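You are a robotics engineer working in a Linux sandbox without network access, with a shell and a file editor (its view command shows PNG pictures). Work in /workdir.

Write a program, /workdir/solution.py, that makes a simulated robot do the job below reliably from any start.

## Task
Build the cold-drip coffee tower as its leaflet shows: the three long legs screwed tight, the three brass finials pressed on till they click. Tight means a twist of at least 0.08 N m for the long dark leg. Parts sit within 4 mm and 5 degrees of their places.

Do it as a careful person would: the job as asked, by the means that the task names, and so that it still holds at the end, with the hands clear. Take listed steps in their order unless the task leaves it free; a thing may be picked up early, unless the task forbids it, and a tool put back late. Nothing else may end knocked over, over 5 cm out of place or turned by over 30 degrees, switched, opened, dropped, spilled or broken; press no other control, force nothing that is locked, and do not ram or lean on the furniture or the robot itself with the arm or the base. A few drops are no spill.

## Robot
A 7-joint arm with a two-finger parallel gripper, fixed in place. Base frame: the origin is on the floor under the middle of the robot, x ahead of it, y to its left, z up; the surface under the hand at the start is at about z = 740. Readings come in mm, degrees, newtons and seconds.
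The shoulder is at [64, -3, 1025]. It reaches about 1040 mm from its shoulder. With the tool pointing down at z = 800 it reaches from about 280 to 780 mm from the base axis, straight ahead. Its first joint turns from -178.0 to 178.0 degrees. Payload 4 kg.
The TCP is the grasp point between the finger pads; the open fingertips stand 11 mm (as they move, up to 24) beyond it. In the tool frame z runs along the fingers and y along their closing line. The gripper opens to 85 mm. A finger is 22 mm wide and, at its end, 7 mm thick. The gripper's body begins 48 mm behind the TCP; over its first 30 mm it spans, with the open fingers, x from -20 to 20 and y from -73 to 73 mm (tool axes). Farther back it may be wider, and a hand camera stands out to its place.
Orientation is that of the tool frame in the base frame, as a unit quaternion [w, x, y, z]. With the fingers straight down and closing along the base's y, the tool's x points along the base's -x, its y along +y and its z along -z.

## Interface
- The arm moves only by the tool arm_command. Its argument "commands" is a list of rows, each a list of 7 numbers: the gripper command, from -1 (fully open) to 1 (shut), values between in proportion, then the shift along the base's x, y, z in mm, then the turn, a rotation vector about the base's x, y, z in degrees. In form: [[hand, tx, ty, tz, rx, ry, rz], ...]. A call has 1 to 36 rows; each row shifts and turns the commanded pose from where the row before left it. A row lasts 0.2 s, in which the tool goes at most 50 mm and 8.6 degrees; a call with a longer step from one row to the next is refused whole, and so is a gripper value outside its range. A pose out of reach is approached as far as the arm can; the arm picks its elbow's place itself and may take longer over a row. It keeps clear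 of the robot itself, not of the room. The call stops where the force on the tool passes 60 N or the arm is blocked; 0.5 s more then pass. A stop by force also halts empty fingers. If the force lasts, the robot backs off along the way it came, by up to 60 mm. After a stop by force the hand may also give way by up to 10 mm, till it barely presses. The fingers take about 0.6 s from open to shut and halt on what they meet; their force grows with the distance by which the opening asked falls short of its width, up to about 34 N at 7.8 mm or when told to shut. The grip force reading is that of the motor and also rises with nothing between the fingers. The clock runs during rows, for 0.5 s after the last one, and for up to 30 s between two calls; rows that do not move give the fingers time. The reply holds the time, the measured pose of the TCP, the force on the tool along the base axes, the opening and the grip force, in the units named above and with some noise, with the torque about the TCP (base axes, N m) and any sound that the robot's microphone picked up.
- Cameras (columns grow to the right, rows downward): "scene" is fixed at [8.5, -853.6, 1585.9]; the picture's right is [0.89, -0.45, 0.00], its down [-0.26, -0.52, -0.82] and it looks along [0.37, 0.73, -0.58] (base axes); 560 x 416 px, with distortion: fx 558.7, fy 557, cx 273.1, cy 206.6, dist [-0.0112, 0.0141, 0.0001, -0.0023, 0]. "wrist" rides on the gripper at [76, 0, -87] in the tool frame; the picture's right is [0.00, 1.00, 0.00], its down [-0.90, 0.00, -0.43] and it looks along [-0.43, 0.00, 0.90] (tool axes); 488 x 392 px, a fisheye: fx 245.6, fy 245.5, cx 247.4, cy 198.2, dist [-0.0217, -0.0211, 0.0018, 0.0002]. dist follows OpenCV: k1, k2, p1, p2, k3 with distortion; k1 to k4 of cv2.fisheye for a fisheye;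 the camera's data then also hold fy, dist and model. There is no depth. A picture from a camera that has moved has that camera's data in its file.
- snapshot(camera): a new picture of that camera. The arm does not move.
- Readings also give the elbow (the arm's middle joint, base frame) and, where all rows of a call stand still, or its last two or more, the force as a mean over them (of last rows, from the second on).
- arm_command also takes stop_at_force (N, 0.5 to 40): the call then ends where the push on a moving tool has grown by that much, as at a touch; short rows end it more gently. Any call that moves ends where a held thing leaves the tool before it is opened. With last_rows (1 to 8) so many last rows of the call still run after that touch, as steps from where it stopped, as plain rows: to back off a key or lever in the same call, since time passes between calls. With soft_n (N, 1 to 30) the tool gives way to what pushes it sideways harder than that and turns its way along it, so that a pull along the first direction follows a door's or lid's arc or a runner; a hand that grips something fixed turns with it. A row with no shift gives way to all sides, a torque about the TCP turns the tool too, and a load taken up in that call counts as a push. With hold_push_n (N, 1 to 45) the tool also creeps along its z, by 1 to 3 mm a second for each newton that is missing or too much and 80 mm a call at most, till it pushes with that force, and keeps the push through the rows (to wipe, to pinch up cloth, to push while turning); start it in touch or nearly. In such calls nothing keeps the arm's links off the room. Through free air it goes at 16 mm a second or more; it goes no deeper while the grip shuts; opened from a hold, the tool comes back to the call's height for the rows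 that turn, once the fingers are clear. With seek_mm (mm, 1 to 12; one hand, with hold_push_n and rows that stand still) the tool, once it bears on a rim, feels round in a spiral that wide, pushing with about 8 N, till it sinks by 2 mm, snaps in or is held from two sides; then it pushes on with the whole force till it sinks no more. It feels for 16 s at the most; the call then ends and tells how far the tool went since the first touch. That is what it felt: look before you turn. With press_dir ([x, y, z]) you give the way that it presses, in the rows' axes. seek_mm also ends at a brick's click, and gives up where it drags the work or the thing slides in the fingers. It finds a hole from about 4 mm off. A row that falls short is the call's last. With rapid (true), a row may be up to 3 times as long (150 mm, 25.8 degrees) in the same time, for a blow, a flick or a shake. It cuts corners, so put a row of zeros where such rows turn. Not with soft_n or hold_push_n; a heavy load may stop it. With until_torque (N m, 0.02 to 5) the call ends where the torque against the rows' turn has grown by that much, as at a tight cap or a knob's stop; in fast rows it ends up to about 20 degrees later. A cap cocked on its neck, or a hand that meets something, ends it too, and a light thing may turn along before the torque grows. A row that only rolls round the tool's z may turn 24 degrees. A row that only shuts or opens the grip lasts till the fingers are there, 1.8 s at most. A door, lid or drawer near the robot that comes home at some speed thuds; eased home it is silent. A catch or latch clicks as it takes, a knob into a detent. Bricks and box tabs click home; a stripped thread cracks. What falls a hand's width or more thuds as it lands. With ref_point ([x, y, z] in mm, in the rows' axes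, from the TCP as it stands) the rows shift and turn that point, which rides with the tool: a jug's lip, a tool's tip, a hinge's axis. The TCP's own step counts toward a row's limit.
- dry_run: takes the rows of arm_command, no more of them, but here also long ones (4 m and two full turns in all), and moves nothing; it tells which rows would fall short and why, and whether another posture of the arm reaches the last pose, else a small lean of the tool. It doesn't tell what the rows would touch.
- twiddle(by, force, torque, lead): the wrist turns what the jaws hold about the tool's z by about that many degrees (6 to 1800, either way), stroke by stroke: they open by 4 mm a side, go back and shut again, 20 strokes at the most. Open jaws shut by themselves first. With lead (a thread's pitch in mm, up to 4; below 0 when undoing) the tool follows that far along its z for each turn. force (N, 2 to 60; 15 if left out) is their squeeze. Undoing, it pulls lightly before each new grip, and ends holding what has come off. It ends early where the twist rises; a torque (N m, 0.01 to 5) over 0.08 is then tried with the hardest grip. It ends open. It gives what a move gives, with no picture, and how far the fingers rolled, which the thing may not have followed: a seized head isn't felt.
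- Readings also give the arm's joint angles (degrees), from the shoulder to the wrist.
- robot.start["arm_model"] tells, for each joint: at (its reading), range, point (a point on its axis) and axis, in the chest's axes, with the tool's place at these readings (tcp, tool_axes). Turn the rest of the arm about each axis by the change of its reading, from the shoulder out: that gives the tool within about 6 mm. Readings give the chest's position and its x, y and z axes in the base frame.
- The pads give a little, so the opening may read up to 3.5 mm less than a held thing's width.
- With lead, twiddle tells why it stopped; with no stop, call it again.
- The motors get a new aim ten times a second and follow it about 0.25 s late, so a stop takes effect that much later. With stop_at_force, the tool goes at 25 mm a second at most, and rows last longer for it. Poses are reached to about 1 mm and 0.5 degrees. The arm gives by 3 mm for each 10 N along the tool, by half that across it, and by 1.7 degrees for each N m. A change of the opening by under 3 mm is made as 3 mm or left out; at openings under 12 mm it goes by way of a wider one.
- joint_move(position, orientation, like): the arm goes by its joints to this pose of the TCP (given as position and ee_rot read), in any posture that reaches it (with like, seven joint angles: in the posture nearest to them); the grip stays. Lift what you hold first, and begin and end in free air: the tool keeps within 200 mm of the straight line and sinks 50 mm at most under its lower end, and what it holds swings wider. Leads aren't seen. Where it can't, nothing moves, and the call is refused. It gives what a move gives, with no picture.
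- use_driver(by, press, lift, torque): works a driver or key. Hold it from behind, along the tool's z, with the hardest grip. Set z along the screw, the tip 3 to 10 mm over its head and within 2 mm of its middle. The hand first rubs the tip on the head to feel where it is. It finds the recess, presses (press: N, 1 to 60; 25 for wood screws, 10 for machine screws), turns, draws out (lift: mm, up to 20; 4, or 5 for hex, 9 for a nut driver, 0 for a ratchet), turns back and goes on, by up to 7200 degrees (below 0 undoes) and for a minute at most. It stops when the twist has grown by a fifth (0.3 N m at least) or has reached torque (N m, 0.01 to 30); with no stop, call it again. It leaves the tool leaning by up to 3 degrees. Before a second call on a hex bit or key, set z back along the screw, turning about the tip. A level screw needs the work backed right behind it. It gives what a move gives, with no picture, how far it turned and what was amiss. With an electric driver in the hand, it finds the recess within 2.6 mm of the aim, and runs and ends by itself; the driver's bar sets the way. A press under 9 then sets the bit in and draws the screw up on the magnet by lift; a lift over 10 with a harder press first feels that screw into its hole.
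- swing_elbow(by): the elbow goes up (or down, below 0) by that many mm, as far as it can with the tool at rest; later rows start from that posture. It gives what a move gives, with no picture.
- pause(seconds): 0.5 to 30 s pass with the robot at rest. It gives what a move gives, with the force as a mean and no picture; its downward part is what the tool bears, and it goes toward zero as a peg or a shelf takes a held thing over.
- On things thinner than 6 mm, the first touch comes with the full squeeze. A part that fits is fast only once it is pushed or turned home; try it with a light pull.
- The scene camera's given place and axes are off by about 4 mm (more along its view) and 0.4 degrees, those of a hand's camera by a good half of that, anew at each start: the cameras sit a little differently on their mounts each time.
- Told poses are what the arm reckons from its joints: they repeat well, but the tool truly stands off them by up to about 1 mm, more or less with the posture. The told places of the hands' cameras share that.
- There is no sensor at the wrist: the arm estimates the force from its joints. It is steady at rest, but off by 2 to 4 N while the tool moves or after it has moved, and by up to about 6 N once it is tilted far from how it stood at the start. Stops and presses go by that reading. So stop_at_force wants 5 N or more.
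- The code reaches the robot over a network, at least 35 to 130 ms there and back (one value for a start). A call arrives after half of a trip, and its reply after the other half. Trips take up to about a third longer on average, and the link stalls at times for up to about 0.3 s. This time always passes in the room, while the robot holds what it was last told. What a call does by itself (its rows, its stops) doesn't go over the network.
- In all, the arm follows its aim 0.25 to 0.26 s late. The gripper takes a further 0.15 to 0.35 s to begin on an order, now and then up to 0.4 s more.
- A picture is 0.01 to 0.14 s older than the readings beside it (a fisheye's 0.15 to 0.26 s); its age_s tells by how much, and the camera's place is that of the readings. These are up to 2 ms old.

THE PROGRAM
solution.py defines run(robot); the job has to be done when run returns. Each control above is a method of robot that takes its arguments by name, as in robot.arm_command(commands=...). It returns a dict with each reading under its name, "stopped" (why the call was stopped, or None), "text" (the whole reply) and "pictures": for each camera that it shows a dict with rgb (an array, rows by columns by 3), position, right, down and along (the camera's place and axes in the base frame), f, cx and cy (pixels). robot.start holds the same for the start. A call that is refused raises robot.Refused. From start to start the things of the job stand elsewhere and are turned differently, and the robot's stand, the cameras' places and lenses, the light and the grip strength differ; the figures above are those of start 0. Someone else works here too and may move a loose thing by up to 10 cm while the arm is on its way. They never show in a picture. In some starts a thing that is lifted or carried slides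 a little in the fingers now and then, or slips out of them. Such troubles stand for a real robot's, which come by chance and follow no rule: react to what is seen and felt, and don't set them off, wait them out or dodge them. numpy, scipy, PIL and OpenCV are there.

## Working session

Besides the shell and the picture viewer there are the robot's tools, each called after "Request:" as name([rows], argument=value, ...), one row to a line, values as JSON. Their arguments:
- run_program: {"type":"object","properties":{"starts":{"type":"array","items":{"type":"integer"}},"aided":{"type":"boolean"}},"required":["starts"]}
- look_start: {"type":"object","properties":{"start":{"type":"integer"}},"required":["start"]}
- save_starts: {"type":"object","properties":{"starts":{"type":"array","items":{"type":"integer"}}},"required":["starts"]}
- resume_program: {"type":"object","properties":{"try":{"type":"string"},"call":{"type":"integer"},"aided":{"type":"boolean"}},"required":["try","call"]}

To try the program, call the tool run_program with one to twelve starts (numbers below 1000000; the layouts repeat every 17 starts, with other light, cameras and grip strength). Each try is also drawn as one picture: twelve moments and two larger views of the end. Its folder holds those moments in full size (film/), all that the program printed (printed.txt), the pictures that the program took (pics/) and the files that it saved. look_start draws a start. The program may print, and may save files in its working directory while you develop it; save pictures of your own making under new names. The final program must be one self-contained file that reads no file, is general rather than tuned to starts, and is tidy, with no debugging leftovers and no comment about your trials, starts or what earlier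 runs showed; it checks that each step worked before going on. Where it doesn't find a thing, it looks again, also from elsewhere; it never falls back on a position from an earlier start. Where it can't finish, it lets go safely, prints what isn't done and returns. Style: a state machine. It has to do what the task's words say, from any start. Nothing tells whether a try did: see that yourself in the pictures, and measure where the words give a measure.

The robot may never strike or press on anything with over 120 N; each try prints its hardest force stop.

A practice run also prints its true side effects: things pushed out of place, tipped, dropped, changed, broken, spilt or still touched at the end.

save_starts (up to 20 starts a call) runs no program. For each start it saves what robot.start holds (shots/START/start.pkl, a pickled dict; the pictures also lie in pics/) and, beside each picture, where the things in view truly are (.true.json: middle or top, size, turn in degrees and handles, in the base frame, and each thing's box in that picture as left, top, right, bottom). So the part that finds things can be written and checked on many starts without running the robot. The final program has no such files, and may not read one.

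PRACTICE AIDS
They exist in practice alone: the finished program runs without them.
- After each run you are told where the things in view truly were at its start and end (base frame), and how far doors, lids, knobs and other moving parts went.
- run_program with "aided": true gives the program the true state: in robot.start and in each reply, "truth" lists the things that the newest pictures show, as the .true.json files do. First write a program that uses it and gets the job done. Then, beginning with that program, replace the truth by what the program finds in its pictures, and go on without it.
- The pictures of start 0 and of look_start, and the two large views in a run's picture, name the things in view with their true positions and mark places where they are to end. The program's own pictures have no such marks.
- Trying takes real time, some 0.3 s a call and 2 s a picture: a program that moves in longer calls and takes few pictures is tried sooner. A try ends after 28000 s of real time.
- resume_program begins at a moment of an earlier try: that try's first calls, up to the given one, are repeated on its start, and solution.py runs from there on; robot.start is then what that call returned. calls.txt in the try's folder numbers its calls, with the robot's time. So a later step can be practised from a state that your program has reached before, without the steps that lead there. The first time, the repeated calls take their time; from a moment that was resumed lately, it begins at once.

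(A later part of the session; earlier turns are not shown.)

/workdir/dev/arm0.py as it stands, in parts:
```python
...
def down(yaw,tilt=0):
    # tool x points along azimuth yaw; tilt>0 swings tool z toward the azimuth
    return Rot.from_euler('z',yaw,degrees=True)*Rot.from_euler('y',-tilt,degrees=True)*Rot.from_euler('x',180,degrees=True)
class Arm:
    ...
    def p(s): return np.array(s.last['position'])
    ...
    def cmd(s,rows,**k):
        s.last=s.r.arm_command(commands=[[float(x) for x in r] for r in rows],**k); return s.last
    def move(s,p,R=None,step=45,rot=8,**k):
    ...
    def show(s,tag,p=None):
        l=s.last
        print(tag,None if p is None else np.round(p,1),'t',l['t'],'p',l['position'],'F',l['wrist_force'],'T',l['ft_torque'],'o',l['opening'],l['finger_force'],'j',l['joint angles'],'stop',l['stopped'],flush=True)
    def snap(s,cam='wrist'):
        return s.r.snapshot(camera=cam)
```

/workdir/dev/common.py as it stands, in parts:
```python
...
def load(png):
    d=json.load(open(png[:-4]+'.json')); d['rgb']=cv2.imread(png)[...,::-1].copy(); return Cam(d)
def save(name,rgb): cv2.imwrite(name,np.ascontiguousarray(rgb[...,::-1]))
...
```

View /workdir/tmp/a.png

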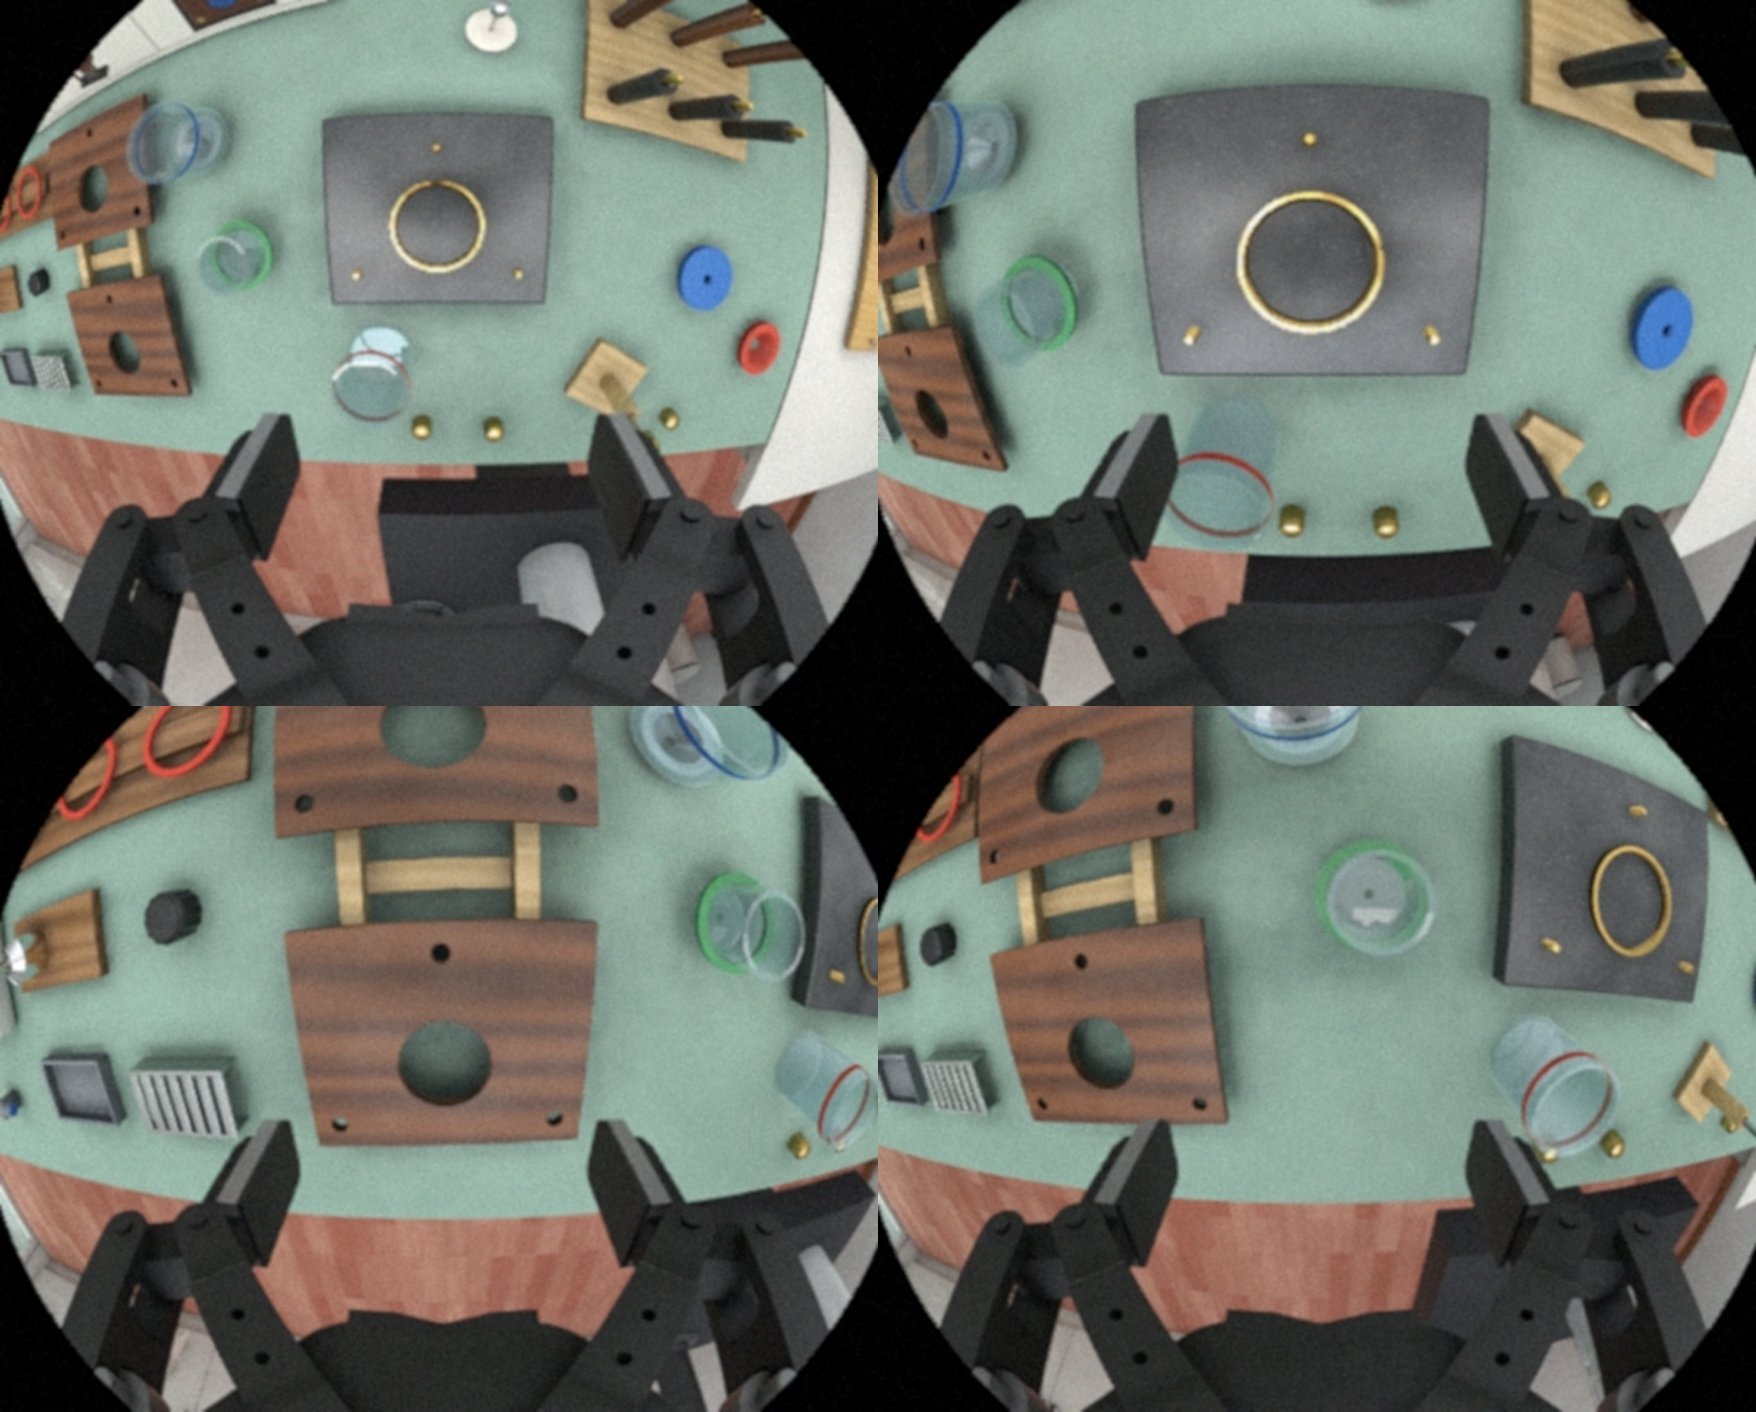

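View /workdir/tmp/b.png

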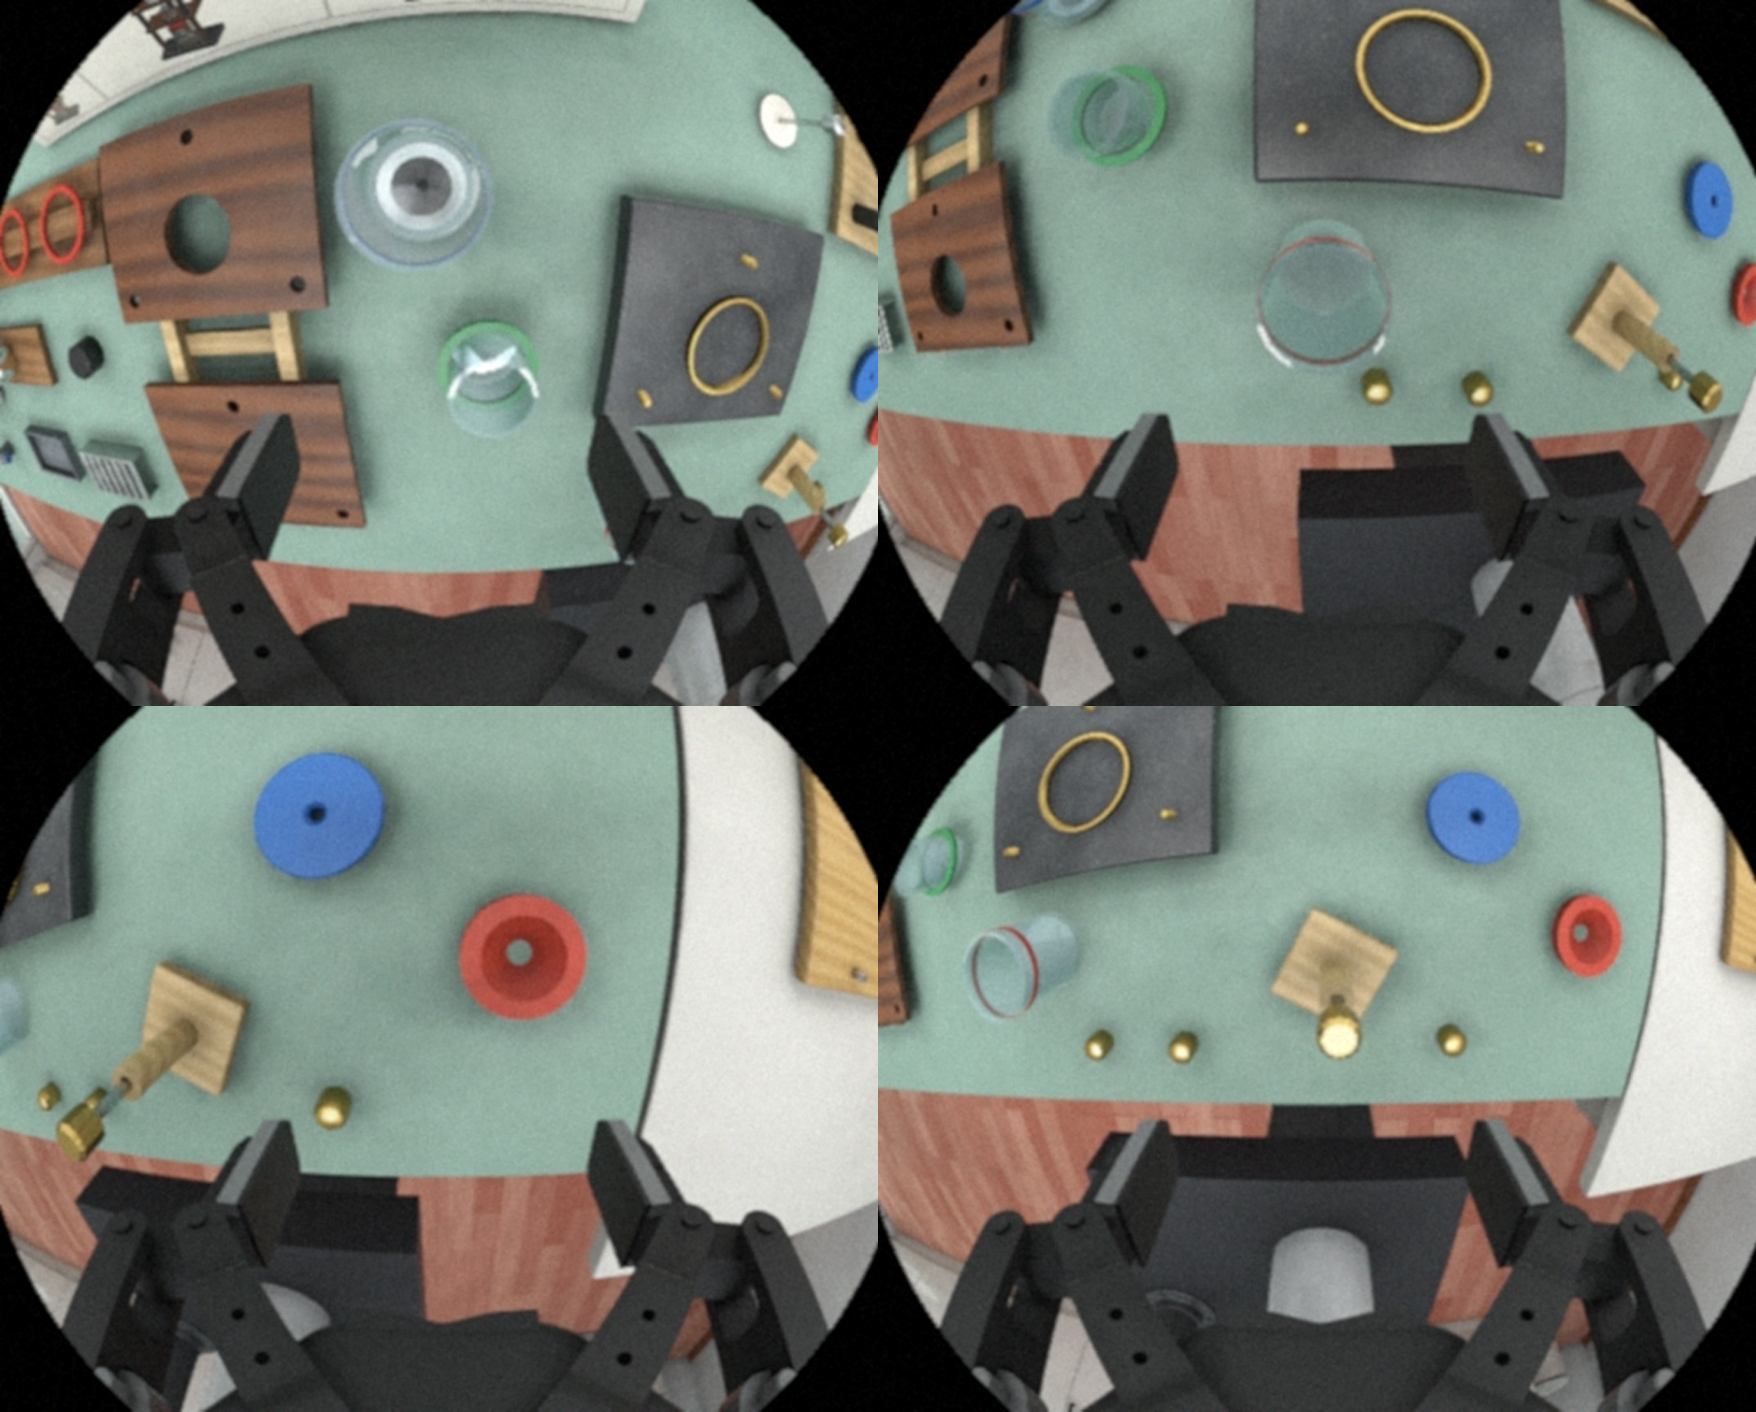

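```bash
cd /workdir; cat dev/arm0.py > solution.py; cat >> solution.py <<'EOF'
def run(robot):
    a=Arm(robot)
    a.move([450,200,1050],down(100)); a.move([450,140,1000],down(0))
    for i in range(3):
        a.last=robot.pause(seconds=0.5); a.show('pause')
    for i in range(3):
        a.cmd([[-1,0,0,0,0,0,0]]); a.show('zero')
    for d in ([0.3,0,0],[0.3,0,0],[0.3,0,0],[0,0.3,0],[0,0.3,0],[0,-0.3,0],[0,-0.3,0],[-1,0,0],[0,0,1],[0,0,-1]):
        a.cmd([[-1,*d,0,0,0]]); a.show('step',d)
    for i in range(4):
        a.move([480,100,960],down(0)); print(a.last['ee_rot'])
    def settle():
        a.cmd([[a.g,0,0,0,0,0,0]]*2)
    B=np.array([478,139,756.])
    def look(T,yaw,tilt,dist):
        R=down(yaw,tilt); cam=T-R.apply([-0.43,0,0.9026])*dist
        a.move(cam-R.apply([76,0,-87]),R); settle(); a.snap()
    for yaw,tilt,dist in ((0,25,260),(60,0,300),(120,0,300),(60,25,260),(0,0,260),(-60,0,300),(-120,0,300),(-60,25,260),(0,-15,300),(0,40,260)):
        look(B,yaw,tilt,dist)
    a.move([450,140,1000],down(0))
    # side views
    for T,yaw,tilt,dist in (([600,0,830],-30,60,200),([650,-50,870],-30,50,190),([634,105,775],0,55,200),([560,342,780],20,55,200),([458,305,765],40,55,190),([362,195,777],60,50,200),([440,-94,750],-60,50,190),([372,-186,750],-60,50,190),([337,-9,830],-80,50,190),([286,94,750],60,10,170),([385,465,766],30,25,230),([385,465,766],90,10,230),([385,465,766],-30,10,230)):
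        R=down(yaw,tilt); cam=np.array(T)-R.apply([-0.43,0,0.9026])*dist; p=cam-R.apply([76,0,-87])
        a.move([a.p[0],a.p[1],990]); a.move([p[0],p[1],990],R); a.move(p,R); settle(); a.snap()
    a.move([a.p[0],a.p[1],990])
EOF
python3 - <<'EOF'
import sys; sys.path.insert(0,'/workdir/dev')
from arm0 import *
for T,yaw,tilt,dist in (([600,0,830],-30,60,200),([650,-50,870],-30,50,190),([634,105,775],0,55,200),([560,342,780],20,55,200),([458,305,765],40,55,190),([362,195,777],60,50,200),([440,-94,750],-60,50,190),([372,-186,750],-60,50,190),([337,-9,830],-80,50,190),([286,94,750],60,10,170),([385,465,766],30,25,230),([385,465,766],90,10,230),([385,465,766],-30,10,230)):
        R=down(yaw,tilt); cam=np.array(T)-R.apply([-0.43,0,0.9026])*dist; p=cam-R.apply([76,0,-87]); print(T,p.round(),cam.round(),(p-R.apply([0,0,200])).round())
EOF
```

```text
[600, 0, 830] [534.  38. 885.] [502.  57. 995.] [384. 125. 985.]
[650, -50, 870] [597. -19. 929.] [ 582.  -11. 1043.] [ 464.   57. 1057.]
[634, 105, 775] [563. 105. 837.] [535. 105. 949.] [399. 105. 952.]
[560, 342, 780] [493. 318. 842.] [467. 308. 954.] [339. 262. 957.]
[458, 305, 765] [407. 263. 818.] [386. 245. 930.] [282. 157. 933.]
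[362, 195, 777] [329. 139. 845.] [320. 123. 959.] [253.   6. 973.]
[440, -94, 750] [409. -41. 809.] [401. -26. 923.] [333.  92. 937.]
[372, -186, 750] [ 341. -133.  809.] [ 333. -118.  923.] [265.  -0. 937.]
[337, -9, 830] [326.  51. 889.] [ 323.   69. 1003.] [ 300.  202. 1017.]
[286, 94, 750] [279.  82. 815.] [309. 133. 914.] [ 261.   51. 1012.]
[385, 465, 766] [359. 450. 885.] [387. 466. 996.] [ 286.  408. 1066.]
[385, 465, 766] [385. 467. 889.] [385. 526. 988.] [ 385.  432. 1086.]
[385, 465, 766] [386. 464. 889.] [438. 434. 988.] [ 356.  482. 1086.]
```

```bash
cd /workdir; python3 - <<'EOF'
s=open('solution.py').read()
s=s.replace("([600,0,830],-30,60,200),([650,-50,870],-30,50,190),([634,105,775],0,55,200),([560,342,780],20,55,200),([458,305,765],40,55,190),([362,195,777],60,50,200),([440,-94,750],-60,50,190),([372,-186,750],-60,50,190),([337,-9,830],-80,50,190),([286,94,750],60,10,170)","([600,0,830],-30,60,200),([650,-50,870],-30,50,190),([634,105,775],10,65,200),([560,342,780],20,65,210),([458,305,765],80,65,210),([362,195,777],90,65,210),([440,-94,750],-110,60,200),([337,-9,830],-90,60,190),([286,94,750],60,10,200)")
open('solution.py','w').write(s)
import sys; sys.path.insert(0,'/workdir/dev')
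from arm0 import *
for T,yaw,tilt,dist in (([634,105,775],10,65,200),([560,342,780],20,65,210),([458,305,765],80,65,210),([362,195,777],90,65,210),([440,-94,750],-110,60,200),([337,-9,830],-90,60,190),([286,94,750],60,10,200)):
        R=down(yaw,tilt); cam=np.array(T)-R.apply([-0.43,0,0.9026])*dist; p=cam-R.apply([76,0,-87]); print(T,p.round(),cam.round(),(p-R.apply([0,0,200])).round())
EOF
```

```text
[634, 105, 775] [555.  91. 824.] [509.  83. 929.] [376.  60. 908.]
[560, 342, 780] [478. 312. 836.] [434. 296. 942.] [308. 250. 921.]
[458, 305, 765] [443. 219. 821.] [435. 173. 927.] [411.  41. 906.]
[362, 195, 777] [362. 108. 833.] [362.  61. 939.] [362. -73. 918.]
[440, -94, 750] [466. -23. 805.] [479.  12. 915.] [525. 140. 905.]
[337, -9, 830] [337.  61. 877.] [337.  99. 987.] [337. 235. 977.]
[286, 94, 750] [283.  88. 844.] [313. 140. 943.] [ 265.   58. 1041.]
```

Request:
run_program(starts=[0], aided=true)

```text
start 0: the program ran to its end; ended at 138 s after 114 calls; force stops 0; side effects: none; picture: runs/003_start0/film.png
truly, at the start (base frame, mm): walnut plate middle [385.0, 465.0, 762.0], turned -88.0 degrees; walnut plate middle [555.0, 470.0, 762.0], turned -88.0 degrees; short black post middle [587.0, 8.0, 806.0], turned -94.0 degrees; short black post middle [583.0, -47.0, 806.0], turned -94.0 degrees; short black post middle [580.0, -102.0, 806.0], turned -94.0 degrees; red banded beaker middle [362.0, 195.0, 777.0], turned 97.0 degrees; red funnel lid middle [372.0, -186.0, 747.0], turned 72.0 degrees; green flanged cylinder middle [458.0, 305.0, 769.0], turned 111.0 degrees; stalked filter disc middle [634.0, 105.0, 775.0], turned -26.0 degrees; blue banded tank middle [560.0, 342.0, 780.0], turned -13.0 degrees;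 blue tank lid middle [440.0, -94.0, 747.0], turned -66.0 degrees; valve pin middle [337.0, -9.0, 804.0], turned -118.0 degrees; long dark leg middle [657.0, 4.0, 824.0], turned -94.0 degrees; brass finial middle [291.0, -90.0, 750.0], turned 9.0 degrees; long dark leg middle [653.0, -51.0, 824.0], turned -94.0 degrees; brass finial middle [286.0, 94.0, 750.0], turned -138.0 degrees
truly, at the end (base frame, mm): walnut plate middle [385.0, 465.0, 762.0], turned -88.0 degrees; walnut plate middle [555.0, 470.0, 762.0], turned -88.0 degrees; short black post middle [587.0, 8.0, 806.0], turned -94.0 degrees; short black post middle [583.0, -47.0, 806.0], turned -94.0 degrees; short black post middle [580.0, -102.0, 806.0], turned -94.0 degrees; red banded beaker middle [362.0, 195.0, 777.0], turned 97.0 degrees; red funnel lid middle [372.0, -186.0, 747.0], turned 72.0 degrees; green flanged cylinder middle [458.0, 305.0, 769.0], turned 111.0 degrees; stalked filter disc middle [634.0, 105.0, 775.0], turned -26.0 degrees; blue banded tank middle [560.0, 342.0, 780.0], turned -13.0 degrees; blue tank lid middle [440.0, -94.0, 747.0], turned -66.0 degrees; valve pin middle [337.0, -10.0, 805.0], turned -117.0 degrees; long dark leg middle [657.0, 4.0, 824.0], turned -94.0 degrees; brass finial middle [291.0, -90.0, 750.0], turned 9.0 degrees; long dark leg middle [653.0, -51.0, 824.0], turned -94.0 degrees; brass finial middle [286.0, 94.0, 750.0], turned -138.0 degrees
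0.7, 2.9] T [-0.4, -0.47, -0.53] o 85.3 0.1 j [-19.4, 56.3, -33.9, 66.9, 175.4, -117.5, -33.9] stop None
move [337.   61.3 877.2] t 105.8 p [402.8, 53.6, 987.3] F [-0.9, -2.0, 3.6] T [-0.38, -0.44, -0.49] o 85.3 0.1 j [-18.1, 55.9, -31.9, 67.2, 175.1, -117.7, -32.1] stop None
move [402.9  53.6 990. ] t 107.7 p [402.2, 53.4, 989.0] F [-0.8, -2.1, 3.6] T [-0.28, -0.4, -0.61] o 85.3 0.1 j [-18.1, 55.7, -31.9, 67.3, 175.1, -117.7, -32.1] stop None
move [282.8  88.5 990. ] t 111.2 p [290.2, 86.3, 991.0] F [0.8, -2.7, 1.1] T [0.34, 0.1, 0.06] o 85.3 0.1 j [-21.7, -8.7, -23.1, 125.8, 162.3, -60.2, -107.0] stop None
move [282.8  88.5 843.8] t 114.0 p [283.9, 88.3, 844.4] F [0.1, -2.0, 1.2] T [0.26, 0.07, 0.12] o 85.3 0.0 j [-12.0, 12.9, -27.2, 145.0, 174.7, -17.0, -129.4] stop None
move [284.1  88.2 990. ] t 116.7 p [282.3, 87.9, 989.2] F [-0.2, 0.0, 0.7] T [-0.03, 0.04, 0.08] o 85.3 0.2 j [-15.2, -11.4, -21.6, 127.7, 165.6, -57.7, -119.2] stop None
move [358.8 449.9 990. ] t 121.0 p [320.6, 268.0, 989.1] F [0.3, 0.7, 1.4] T [-0.2, 0.14, -0.02] o 85.3 0.0 j [-76.8, -5.7, -115.5, 117.8, 171.5, -42.7, -169.0] stop None
move [358.8 449.9 885. ] t 123.5 p [358.1, 449.5, 884.2] F [-0.3, -0.6, 2.7] T [0.05, 0.09, -0.03] o 85.3 0.1 j [-83.5, -39.9, -125.4, 105.3, 136.0, -31.1, -171.1] stop None
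move [358.2 449.2 990. ] t 125.8 p [358.2, 449.8, 968.4] F [0.0, 0.0, 0.9] T [0.0, 0.09, -0.09] o 85.3 0.1 j [-75.1, -38.0, -109.4, 98.5, 138.7, -46.5, -173.2] stop None
move [385.  466.6 990. ] t 128.2 p [386.2, 466.5, 990.3] F [0.3, -0.9, 1.7] T [0.11, 0.07, 0.08] o 85.3 0.1 j [-105.1, -38.6, -131.2, 73.2, 142.1, -75.5, -115.9] stop None
move [385.  466.6 888.7] t 129.4 p [384.5, 466.0, 887.8] F [0.0, -0.4, 1.7] T [-0.05, 0.13, -0.05] o 85.3 0.0 j [-105.7, -44.6, -134.5, 82.8, 136.7, -62.9, -109.4] stop None
move [384.3 465.8 990. ] t 131.9 p [384.3, 466.3, 990.9] F [0.1, 0.0, -0.4] T [0.06, 0.1, -0.01] o 85.3 0.1 j [-105.1, -38.7, -131.2, 72.8, 142.4, -76.1, -116.3] stop None
move [386.4 464.2 990. ] t 135.3 p [385.8, 464.2, 988.8] F [0.1, 0.1, -0.4] T [0.0, 0.08, 0.05] o 85.3 0.1 j [-94.3, -78.0, -54.2, 72.4, 90.7, -117.4, -175.4] stop None
move [386.4 464.2 888.7] t 136.1 p [385.0, 463.5, 987.4] F [-0.2, 0.2, -0.4] T [-0.02, 0.04, 0.05] o 85.3 0.0 j [-94.1, -78.1, -54.3, 72.9, 90.8, -117.3, -175.0] stop None
move [385.2 463.4 990. ] t 138.1 p [385.0, 463.2, 989.7] F [0.0, 0.2, -0.9] T [0.06, 0.1, -0.01] o 85.3 0.1 j [-94.2, -77.8, -54.3, 72.7, 90.9, -117.4, -175.1] stop None
```

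```bash
cd /workdir; cut -c1-190 runs/003_start0/printed.txt | sed 's/ T \[[^]]*\] o [0-9.]* [0-9.]*//' | head -75; ls runs/003_start0/pics/*.png | xargs -n1 basename | tr '\n' ' '
```

```text
move [ 450  200 1050] t 2.8 p [450.8, 199.3, 1049.1] F [-0.5, -0.5, 0.6] j [41.3, 18.4, 20.5, 84.5, -6.7, 78.3, 79.4] stop None
move [ 450  140 1000] t 6.0 p [449.6, 139.9, 999.7] F [1.1, -1.0, -0.2] j [49.0, 19.5, 40.1, 95.7, -13.0, 70.1, -6.1] stop None
pause None t 7.0 p [449.7, 139.7, 999.9] F [1.1, -0.7, -0.2] j [49.0, 19.5, 40.0, 95.7, -13.0, 70.1, -5.9] stop None
pause None t 8.1 p [449.7, 139.7, 1000.0] F [1.1, -0.4, -0.2] j [49.0, 19.5, 40.0, 95.7, -13.0, 70.1, -5.9] stop None
pause None t 9.2 p [449.7, 139.7, 999.9] F [1.0, -0.6, -0.1] j [49.0, 19.5, 40.0, 95.7, -13.0, 70.1, -5.9] stop None
zero None t 10.0 p [449.7, 139.7, 999.9] F [1.2, -0.8, -0.2] j [49.0, 19.5, 40.0, 95.7, -13.0, 70.1, -5.9] stop None
zero None t 10.8 p [449.7, 139.7, 999.9] F [0.9, -0.5, -0.2] j [49.0, 19.5, 40.0, 95.7, -13.0, 70.1, -5.9] stop None
zero None t 11.6 p [449.7, 139.7, 999.9] F [1.1, -0.4, -0.1] j [49.0, 19.5, 40.0, 95.7, -13.0, 70.1, -5.9] stop None
step [0.3 0.  0. ] t 12.4 p [449.7, 139.7, 999.9] F [1.0, -0.5, -0.2] j [49.0, 19.5, 40.0, 95.7, -13.0, 70.1, -5.9] stop None
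step [0.3 0.  0. ] t 13.2 p [449.7, 139.7, 999.9] F [1.2, -0.5, -0.2] j [49.0, 19.5, 40.0, 95.7, -13.0, 70.1, -5.9] stop None
step [0.3 0.  0. ] t 13.9 p [449.7, 139.7, 999.9] F [0.9, -0.6, -0.1] j [49.0, 19.5, 40.0, 95.7, -13.0, 70.1, -5.9] stop None
step [0.  0.3 0. ] t 14.8 p [450.0, 140.4, 1000.1] F [0.7, -0.5, -0.3] j [49.0, 19.6, 40.0, 95.6, -13.0, 70.1, -6.0] stop None
step [0.  0.3 0. ] t 15.5 p [450.1, 140.4, 1000.0] F [0.9, -0.6, -0.2] j [49.0, 19.6, 40.0, 95.6, -13.0, 70.1, -6.0] stop None
step [ 0.  -0.3  0. ] t 16.3 p [450.1, 140.4, 1000.1] F [0.9, -0.6, -0.2] j [49.0, 19.6, 40.0, 95.6, -13.0, 70.1, -6.0] stop None
step [ 0.  -0.3  0. ] t 17.1 p [450.5, 139.1, 1000.2] F [0.9, -0.3, 0.0] j [48.8, 19.6, 40.0, 95.6, -13.1, 70.1, -5.8] stop None
step [-1  0  0] t 17.9 p [449.5, 139.7, 999.8] F [0.7, -0.3, -0.2] j [49.0, 19.5, 40.0, 95.7, -13.0, 70.1, -5.9] stop None
step [0 0 1] t 18.7 p [449.6, 139.7, 1001.0] F [0.6, -0.5, -0.2] j [49.0, 19.4, 40.0, 95.6, -12.9, 70.3, -6.0] stop None
step [ 0  0 -1] t 19.5 p [449.8, 139.8, 999.9] F [0.3, -0.4, -0.3] j [48.9, 19.5, 40.0, 95.7, -13.0, 70.1, -5.9] stop None
move [480 100 960] t 20.6 p [479.8, 99.4, 960.3] F [0.0, 0.0, 0.6] j [40.3, 24.1, 38.9, 97.3, -16.8, 64.7, 3.6] stop None
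[-0.002, 1.0, 0.001, -0.002]
move [480 100 960] t 21.4 p [479.8, 100.5, 960.2] F [-0.3, 0.3, 0.3] j [40.9, 23.9, 39.1, 97.7, -16.4, 64.0, 3.0] stop None
[0.001, 1.0, 0.0, 0.002]
move [480 100 960] t 22.2 p [479.9, 100.5, 960.4] F [-0.1, 0.1, 0.1] j [40.9, 23.9, 39.1, 97.7, -16.4, 64.0, 3.0] stop None
[0.0, 1.0, 0.001, 0.003]
move [480 100 960] t 22.9 p [479.6, 99.6, 959.3] F [-0.7, 0.6, 0.5] j [40.4, 24.1, 38.9, 97.5, -16.8, 64.4, 3.5] stop None
[-0.002, 1.0, 0.001, -0.002]
move [448. 139. 905.] t 24.4 p [448.8, 139.0, 905.5] F [0.0, -0.3, 0.8] j [67.5, 17.1, 48.5, 129.2, -10.9, 16.5, -13.5] stop None
move [504.5 184.9 939.8] t 27.9 p [504.4, 184.4, 939.3] F [-0.2, 0.3, 0.8] j [35.5, 29.3, 20.6, 89.3, -11.6, 63.5, 48.1] stop None
move [451.5 184.9 939.8] t 31.1 p [451.1, 184.9, 939.5] F [0.0, 0.4, 1.3] j [28.5, 22.7, 4.5, 98.7, -1.9, 58.4, 97.1] stop None
move [463. 113. 905.] t 35.3 p [462.7, 114.2, 904.5] F [1.0, -1.5, 1.8] j [5.5, 18.3, 7.0, 121.4, -43.9, 35.8, 96.0] stop None
move [513.8 139.  903.7] t 39.8 p [513.8, 138.1, 903.8] F [-0.8, -0.6, -0.5] j [45.0, 35.6, 44.7, 94.3, -27.5, 61.9, 7.7] stop None
move [504.5  93.1 939.8] t 43.1 p [505.0, 93.4, 939.9] F [-0.2, -1.8, 0.1] j [50.7, 35.8, 62.5, 95.7, -33.4, 69.2, -40.3] stop None
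move [451.5  93.1 939.8] t 46.4 p [451.4, 93.9, 940.1] F [1.7, -0.8, 0.9] j [64.2, 39.4, 82.6, 106.1, -41.7, 72.7, -89.6] stop None
move [463. 165. 905.] t 49.9 p [462.8, 165.1, 904.9] F [-1.6, 0.2, 1.8] j [82.9, 47.4, 73.8, 104.3, -24.9, 55.4, -64.7] stop None
move [576.8 139.  919.8] t 53.4 p [577.8, 138.4, 920.6] F [0.2, -0.6, 1.1] j [28.7, 50.7, 37.4, 59.5, -27.9, 92.9, 3.8] stop None
move [410.5 139.  892.1] t 61.4 p [410.8, 140.3, 892.3] F [0.7, 0.0, 1.8] j [-11.0, 49.5, -86.0, 145.0, 97.9, 82.7, -136.9] stop None
move [ 450  140 1000] t 64.4 p [448.7, 138.8, 999.7] F [-0.8, -1.1, -0.8] j [-26.1, 56.3, -101.7, 94.1, 55.2, 96.8, -74.0] stop None
move [448.7 138.8 990. ] t 65.2 p [448.8, 139.3, 989.7] F [-0.1, -0.9, 0.7] j [-25.9, 56.7, -100.8, 95.3, 55.8, 95.8, -74.6] stop None
move [534.2  38.  990. ] t 67.6 p [534.4, 36.5, 989.9] F [-0.5, 0.2, 0.1] j [-13.5, 42.7, -72.0, 129.6, 101.0, 94.6, -141.0] stop None
move [534.2  38.  885.4] t 68.9 p [533.6, 39.1, 885.2] F [-1.3, 0.4, 0.5] j [-3.9, 58.8, -59.0, 133.8, 111.9, 102.1, -157.1] stop None
move [533.8  38.7 990. ] t 71.3 p [534.0, 38.3, 989.4] F [-0.1, 0.0, 0.0] j [-13.2, 43.0, -72.2, 129.4, 100.8, 95.1, -140.9] stop None
move [597.1 -19.5 990. ] t 72.3 p [597.8, -18.7, 990.4] F [-1.8, 0.9, 0.4] j [-32.6, 44.6, -78.0, 117.3, 100.5, 79.8, -116.5] stop None
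move [597.1 -19.5 928.7] t 73.3 p [597.0, -19.1, 928.1] F [-2.1, 0.8, 0.3] j [-28.6, 51.4, -71.5, 122.2, 109.4, 81.7, -126.5] stop None
move [597.2 -19.6 990. ] t 75.4 p [596.1, -19.8, 991.0] F [0.2, 0.3, -0.7] j [-33.3, 44.3, -78.3, 117.9, 100.8, 79.3, -117.2] stop None
move [554.7  91.  990. ] t 77.2 p [555.4, 90.7, 988.8] F [-0.8, -1.1, 1.6] j [-40.1, 51.3, -81.8, 143.8, 141.9, 72.1, -120.8] stop None
move [554.7  91.  823.6] t 78.6 p [557.1, 91.9, 958.2] F [-1.2, -1.0, 2.1] j [-37.5, 66.6, -86.6, 144.8, 143.2, 85.0, -110.9] stop None
move [557.   91.9 990. ] t 80.6 p [556.7, 91.7, 990.5] F [-1.1, -0.3, 1.7] j [-40.5, 61.7, -92.4, 142.8, 136.4, 80.6, -108.9] stop None
move [478.3 312.3 990. ] t 82.5 p [478.5, 312.9, 988.9] F [-0.4, -0.8, 2.0] j [4.4, 58.9, -84.6, 136.3, 127.5, 99.7, -123.7] stop None
move [478.3 312.3 836.3] t 84.0 p [477.9, 312.2, 836.2] F [-0.1, -0.9, 3.0] j [15.4, 75.5, -55.4, 138.5, 149.9, 107.2, -141.2] stop None
move [478.2 312.1 990. ] t 86.7 p [478.1, 311.7, 990.0] F [1.3, -1.2, 2.3] j [4.2, 51.4, -78.5, 136.3, 126.2, 90.7, -128.4] stop None
move [442.9 219.4 990. ] t 89.5 p [443.1, 219.3, 989.2] F [0.9, -1.7, 3.3] j [-54.8, 51.9, -71.0, 123.6, 138.9, -24.2, -62.5] stop None
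move [442.9 219.4 821.3] t 91.1 p [442.6, 219.8, 821.6] F [1.2, -0.9, 2.7] j [-49.8, 79.8, -60.5, 124.6, 145.9, -7.0, -44.8] stop None
move [442.6 219.9 990. ] t 93.7 p [442.5, 219.7, 989.5] F [0.1, -1.6, 3.4] j [-54.4, 50.8, -70.4, 123.4, 138.2, -24.9, -62.5] stop None
move [362.  108.1 990. ] t 95.3 p [362.4, 107.7, 990.2] F [0.5, -1.0, 3.5] j [-72.4, 48.4, -65.3, 121.8, 153.6, -52.8, -60.3] stop None
move [362.  108.1 833.3] t 96.7 p [363.5, 109.1, 834.1] F [3.4, -1.5, 9.9] j [-60.0, 64.8, -44.2, 123.5, 153.2, -38.2, -38.5] stop None
move [362.6 108.8 990. ] t 99.2 p [362.4, 107.9, 989.7] F [0.2, -3.5, 2.6] j [-68.2, 41.8, -56.1, 122.1, 145.8, -57.1, -50.7] stop None
move [466.  -22.6 990. ] t 101.6 p [406.9, 52.2, 989.2] F [-0.2, -0.2, 3.2] j [-20.7, 56.9, -35.4, 66.8, 175.2, -117.3, -35.5] stop None
move [466.  -22.6 805.4] t 102.4 p [406.1, 52.8, 987.0] F [0.0, -0.4, 3.1] j [-19.6, 56.7, -33.9, 66.8, 175.2, -117.5, -34.0] stop None
move [406.1  52.7 990. ] t 104.3 p [405.9, 52.7, 988.9] F [-0.7, -0.8, 3.1] j [-19.6, 56.6, -33.9, 66.7, 175.1, -117.7, -34.1] stop None
move [337.   61.3 990. ] t 105.0 p [405.1, 53.0, 988.9] F [-1.1, -0.7, 2.9] j [-19.4, 56.3, -33.9, 66.9, 175.4, -117.5, -33.9] stop None
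move [337.   61.3 877.2] t 105.8 p [402.8, 53.6, 987.3] F [-0.9, -2.0, 3.6] j [-18.1, 55.9, -31.9, 67.2, 175.1, -117.7, -32.1] stop None
move [402.9  53.6 990. ] t 107.7 p [402.2, 53.4, 989.0] F [-0.8, -2.1, 3.6] j [-18.1, 55.7, -31.9, 67.3, 175.1, -117.7, -32.1] stop None
move [282.8  88.5 990. ] t 111.2 p [290.2, 86.3, 991.0] F [0.8, -2.7, 1.1] j [-21.7, -8.7, -23.1, 125.8, 162.3, -60.2, -107.0] stop None
move [282.8  88.5 843.8] t 114.0 p [283.9, 88.3, 844.4] F [0.1, -2.0, 1.2] j [-12.0, 12.9, -27.2, 145.0, 174.7, -17.0, -129.4] stop None
move [284.1  88.2 990. ] t 116.7 p [282.3, 87.9, 989.2] F [-0.2, 0.0, 0.7] j [-15.2, -11.4, -21.6, 127.7, 165.6, -57.7, -119.2] stop None
move [358.8 449.9 990. ] t 121.0 p [320.6, 268.0, 989.1] F [0.3, 0.7, 1.4] j [-76.8, -5.7, -115.5, 117.8, 171.5, -42.7, -169.0] stop None
move [358.8 449.9 885. ] t 123.5 p [358.1, 449.5, 884.2] F [-0.3, -0.6, 2.7] j [-83.5, -39.9, -125.4, 105.3, 136.0, -31.1, -171.1] stop None
move [358.2 449.2 990. ] t 125.8 p [358.2, 449.8, 968.4] F [0.0, 0.0, 0.9] j [-75.1, -38.0, -109.4, 98.5, 138.7, -46.5, -173.2] stop None
move [385.  466.6 990. ] t 128.2 p [386.2, 466.5, 990.3] F [0.3, -0.9, 1.7] j [-105.1, -38.6, -131.2, 73.2, 142.1, -75.5, -115.9] stop None
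move [385.  466.6 888.7] t 129.4 p [384.5, 466.0, 887.8] F [0.0, -0.4, 1.7] j [-105.7, -44.6, -134.5, 82.8, 136.7, -62.9, -109.4] stop None
move [384.3 465.8 990. ] t 131.9 p [384.3, 466.3, 990.9] F [0.1, 0.0, -0.4] j [-105.1, -38.7, -131.2, 72.8, 142.4, -76.1, -116.3] stop None
move [386.4 464.2 990. ] t 135.3 p [385.8, 464.2, 988.8] F [0.1, 0.1, -0.4] j [-94.3, -78.0, -54.2, 72.4, 90.7, -117.4, -175.4] stop None
move [386.4 464.2 888.7] t 136.1 p [385.0, 463.5, 987.4] F [-0.2, 0.2, -0.4] j [-94.1, -78.1, -54.3, 72.9, 90.8, -117.3, -175.0] stop None
move [385.2 463.4 990. ] t 138.1 p [385.0, 463.2, 989.7] F [0.0, 0.2, -0.9] j [-94.2, -77.8, -54.3, 72.7, 90.9, -117.4, -175.1] stop None
000_scene.png 000_wrist.png 029_wrist.png 033_wrist.png 036_wrist.png 040_wrist.png 044_wrist.png 047_wrist.png 051_wrist.png 054_wrist.png 058_wrist.png 062_wrist.png 069_wrist.png 075_wrist.png 081_wrist.png 087_wrist.png 093_wrist.png 099_wrist.png 105_wrist.png 110_wrist.png 117_wrist.png 123_wrist.png 129_wrist.png 135_wrist.png 
```

```bash
cd /workdir; python3 -c "
import sys; sys.path.insert(0,'dev')
from common import *
ims=[]
for k in (69,75,87,93,99,117):
    c=load(f'runs/003_start0/pics/{k:03d}_wrist.png')
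    ims.append(cv2.resize(c.rgb[60:270,130:370],None,fx=2.6,fy=2.6,interpolation=cv2.INTER_CUBIC))
save('tmp/a.png',np.vstack([np.hstack(ims[:3]),np.hstack(ims[3:])]))
"
```

```text
(no output)
```

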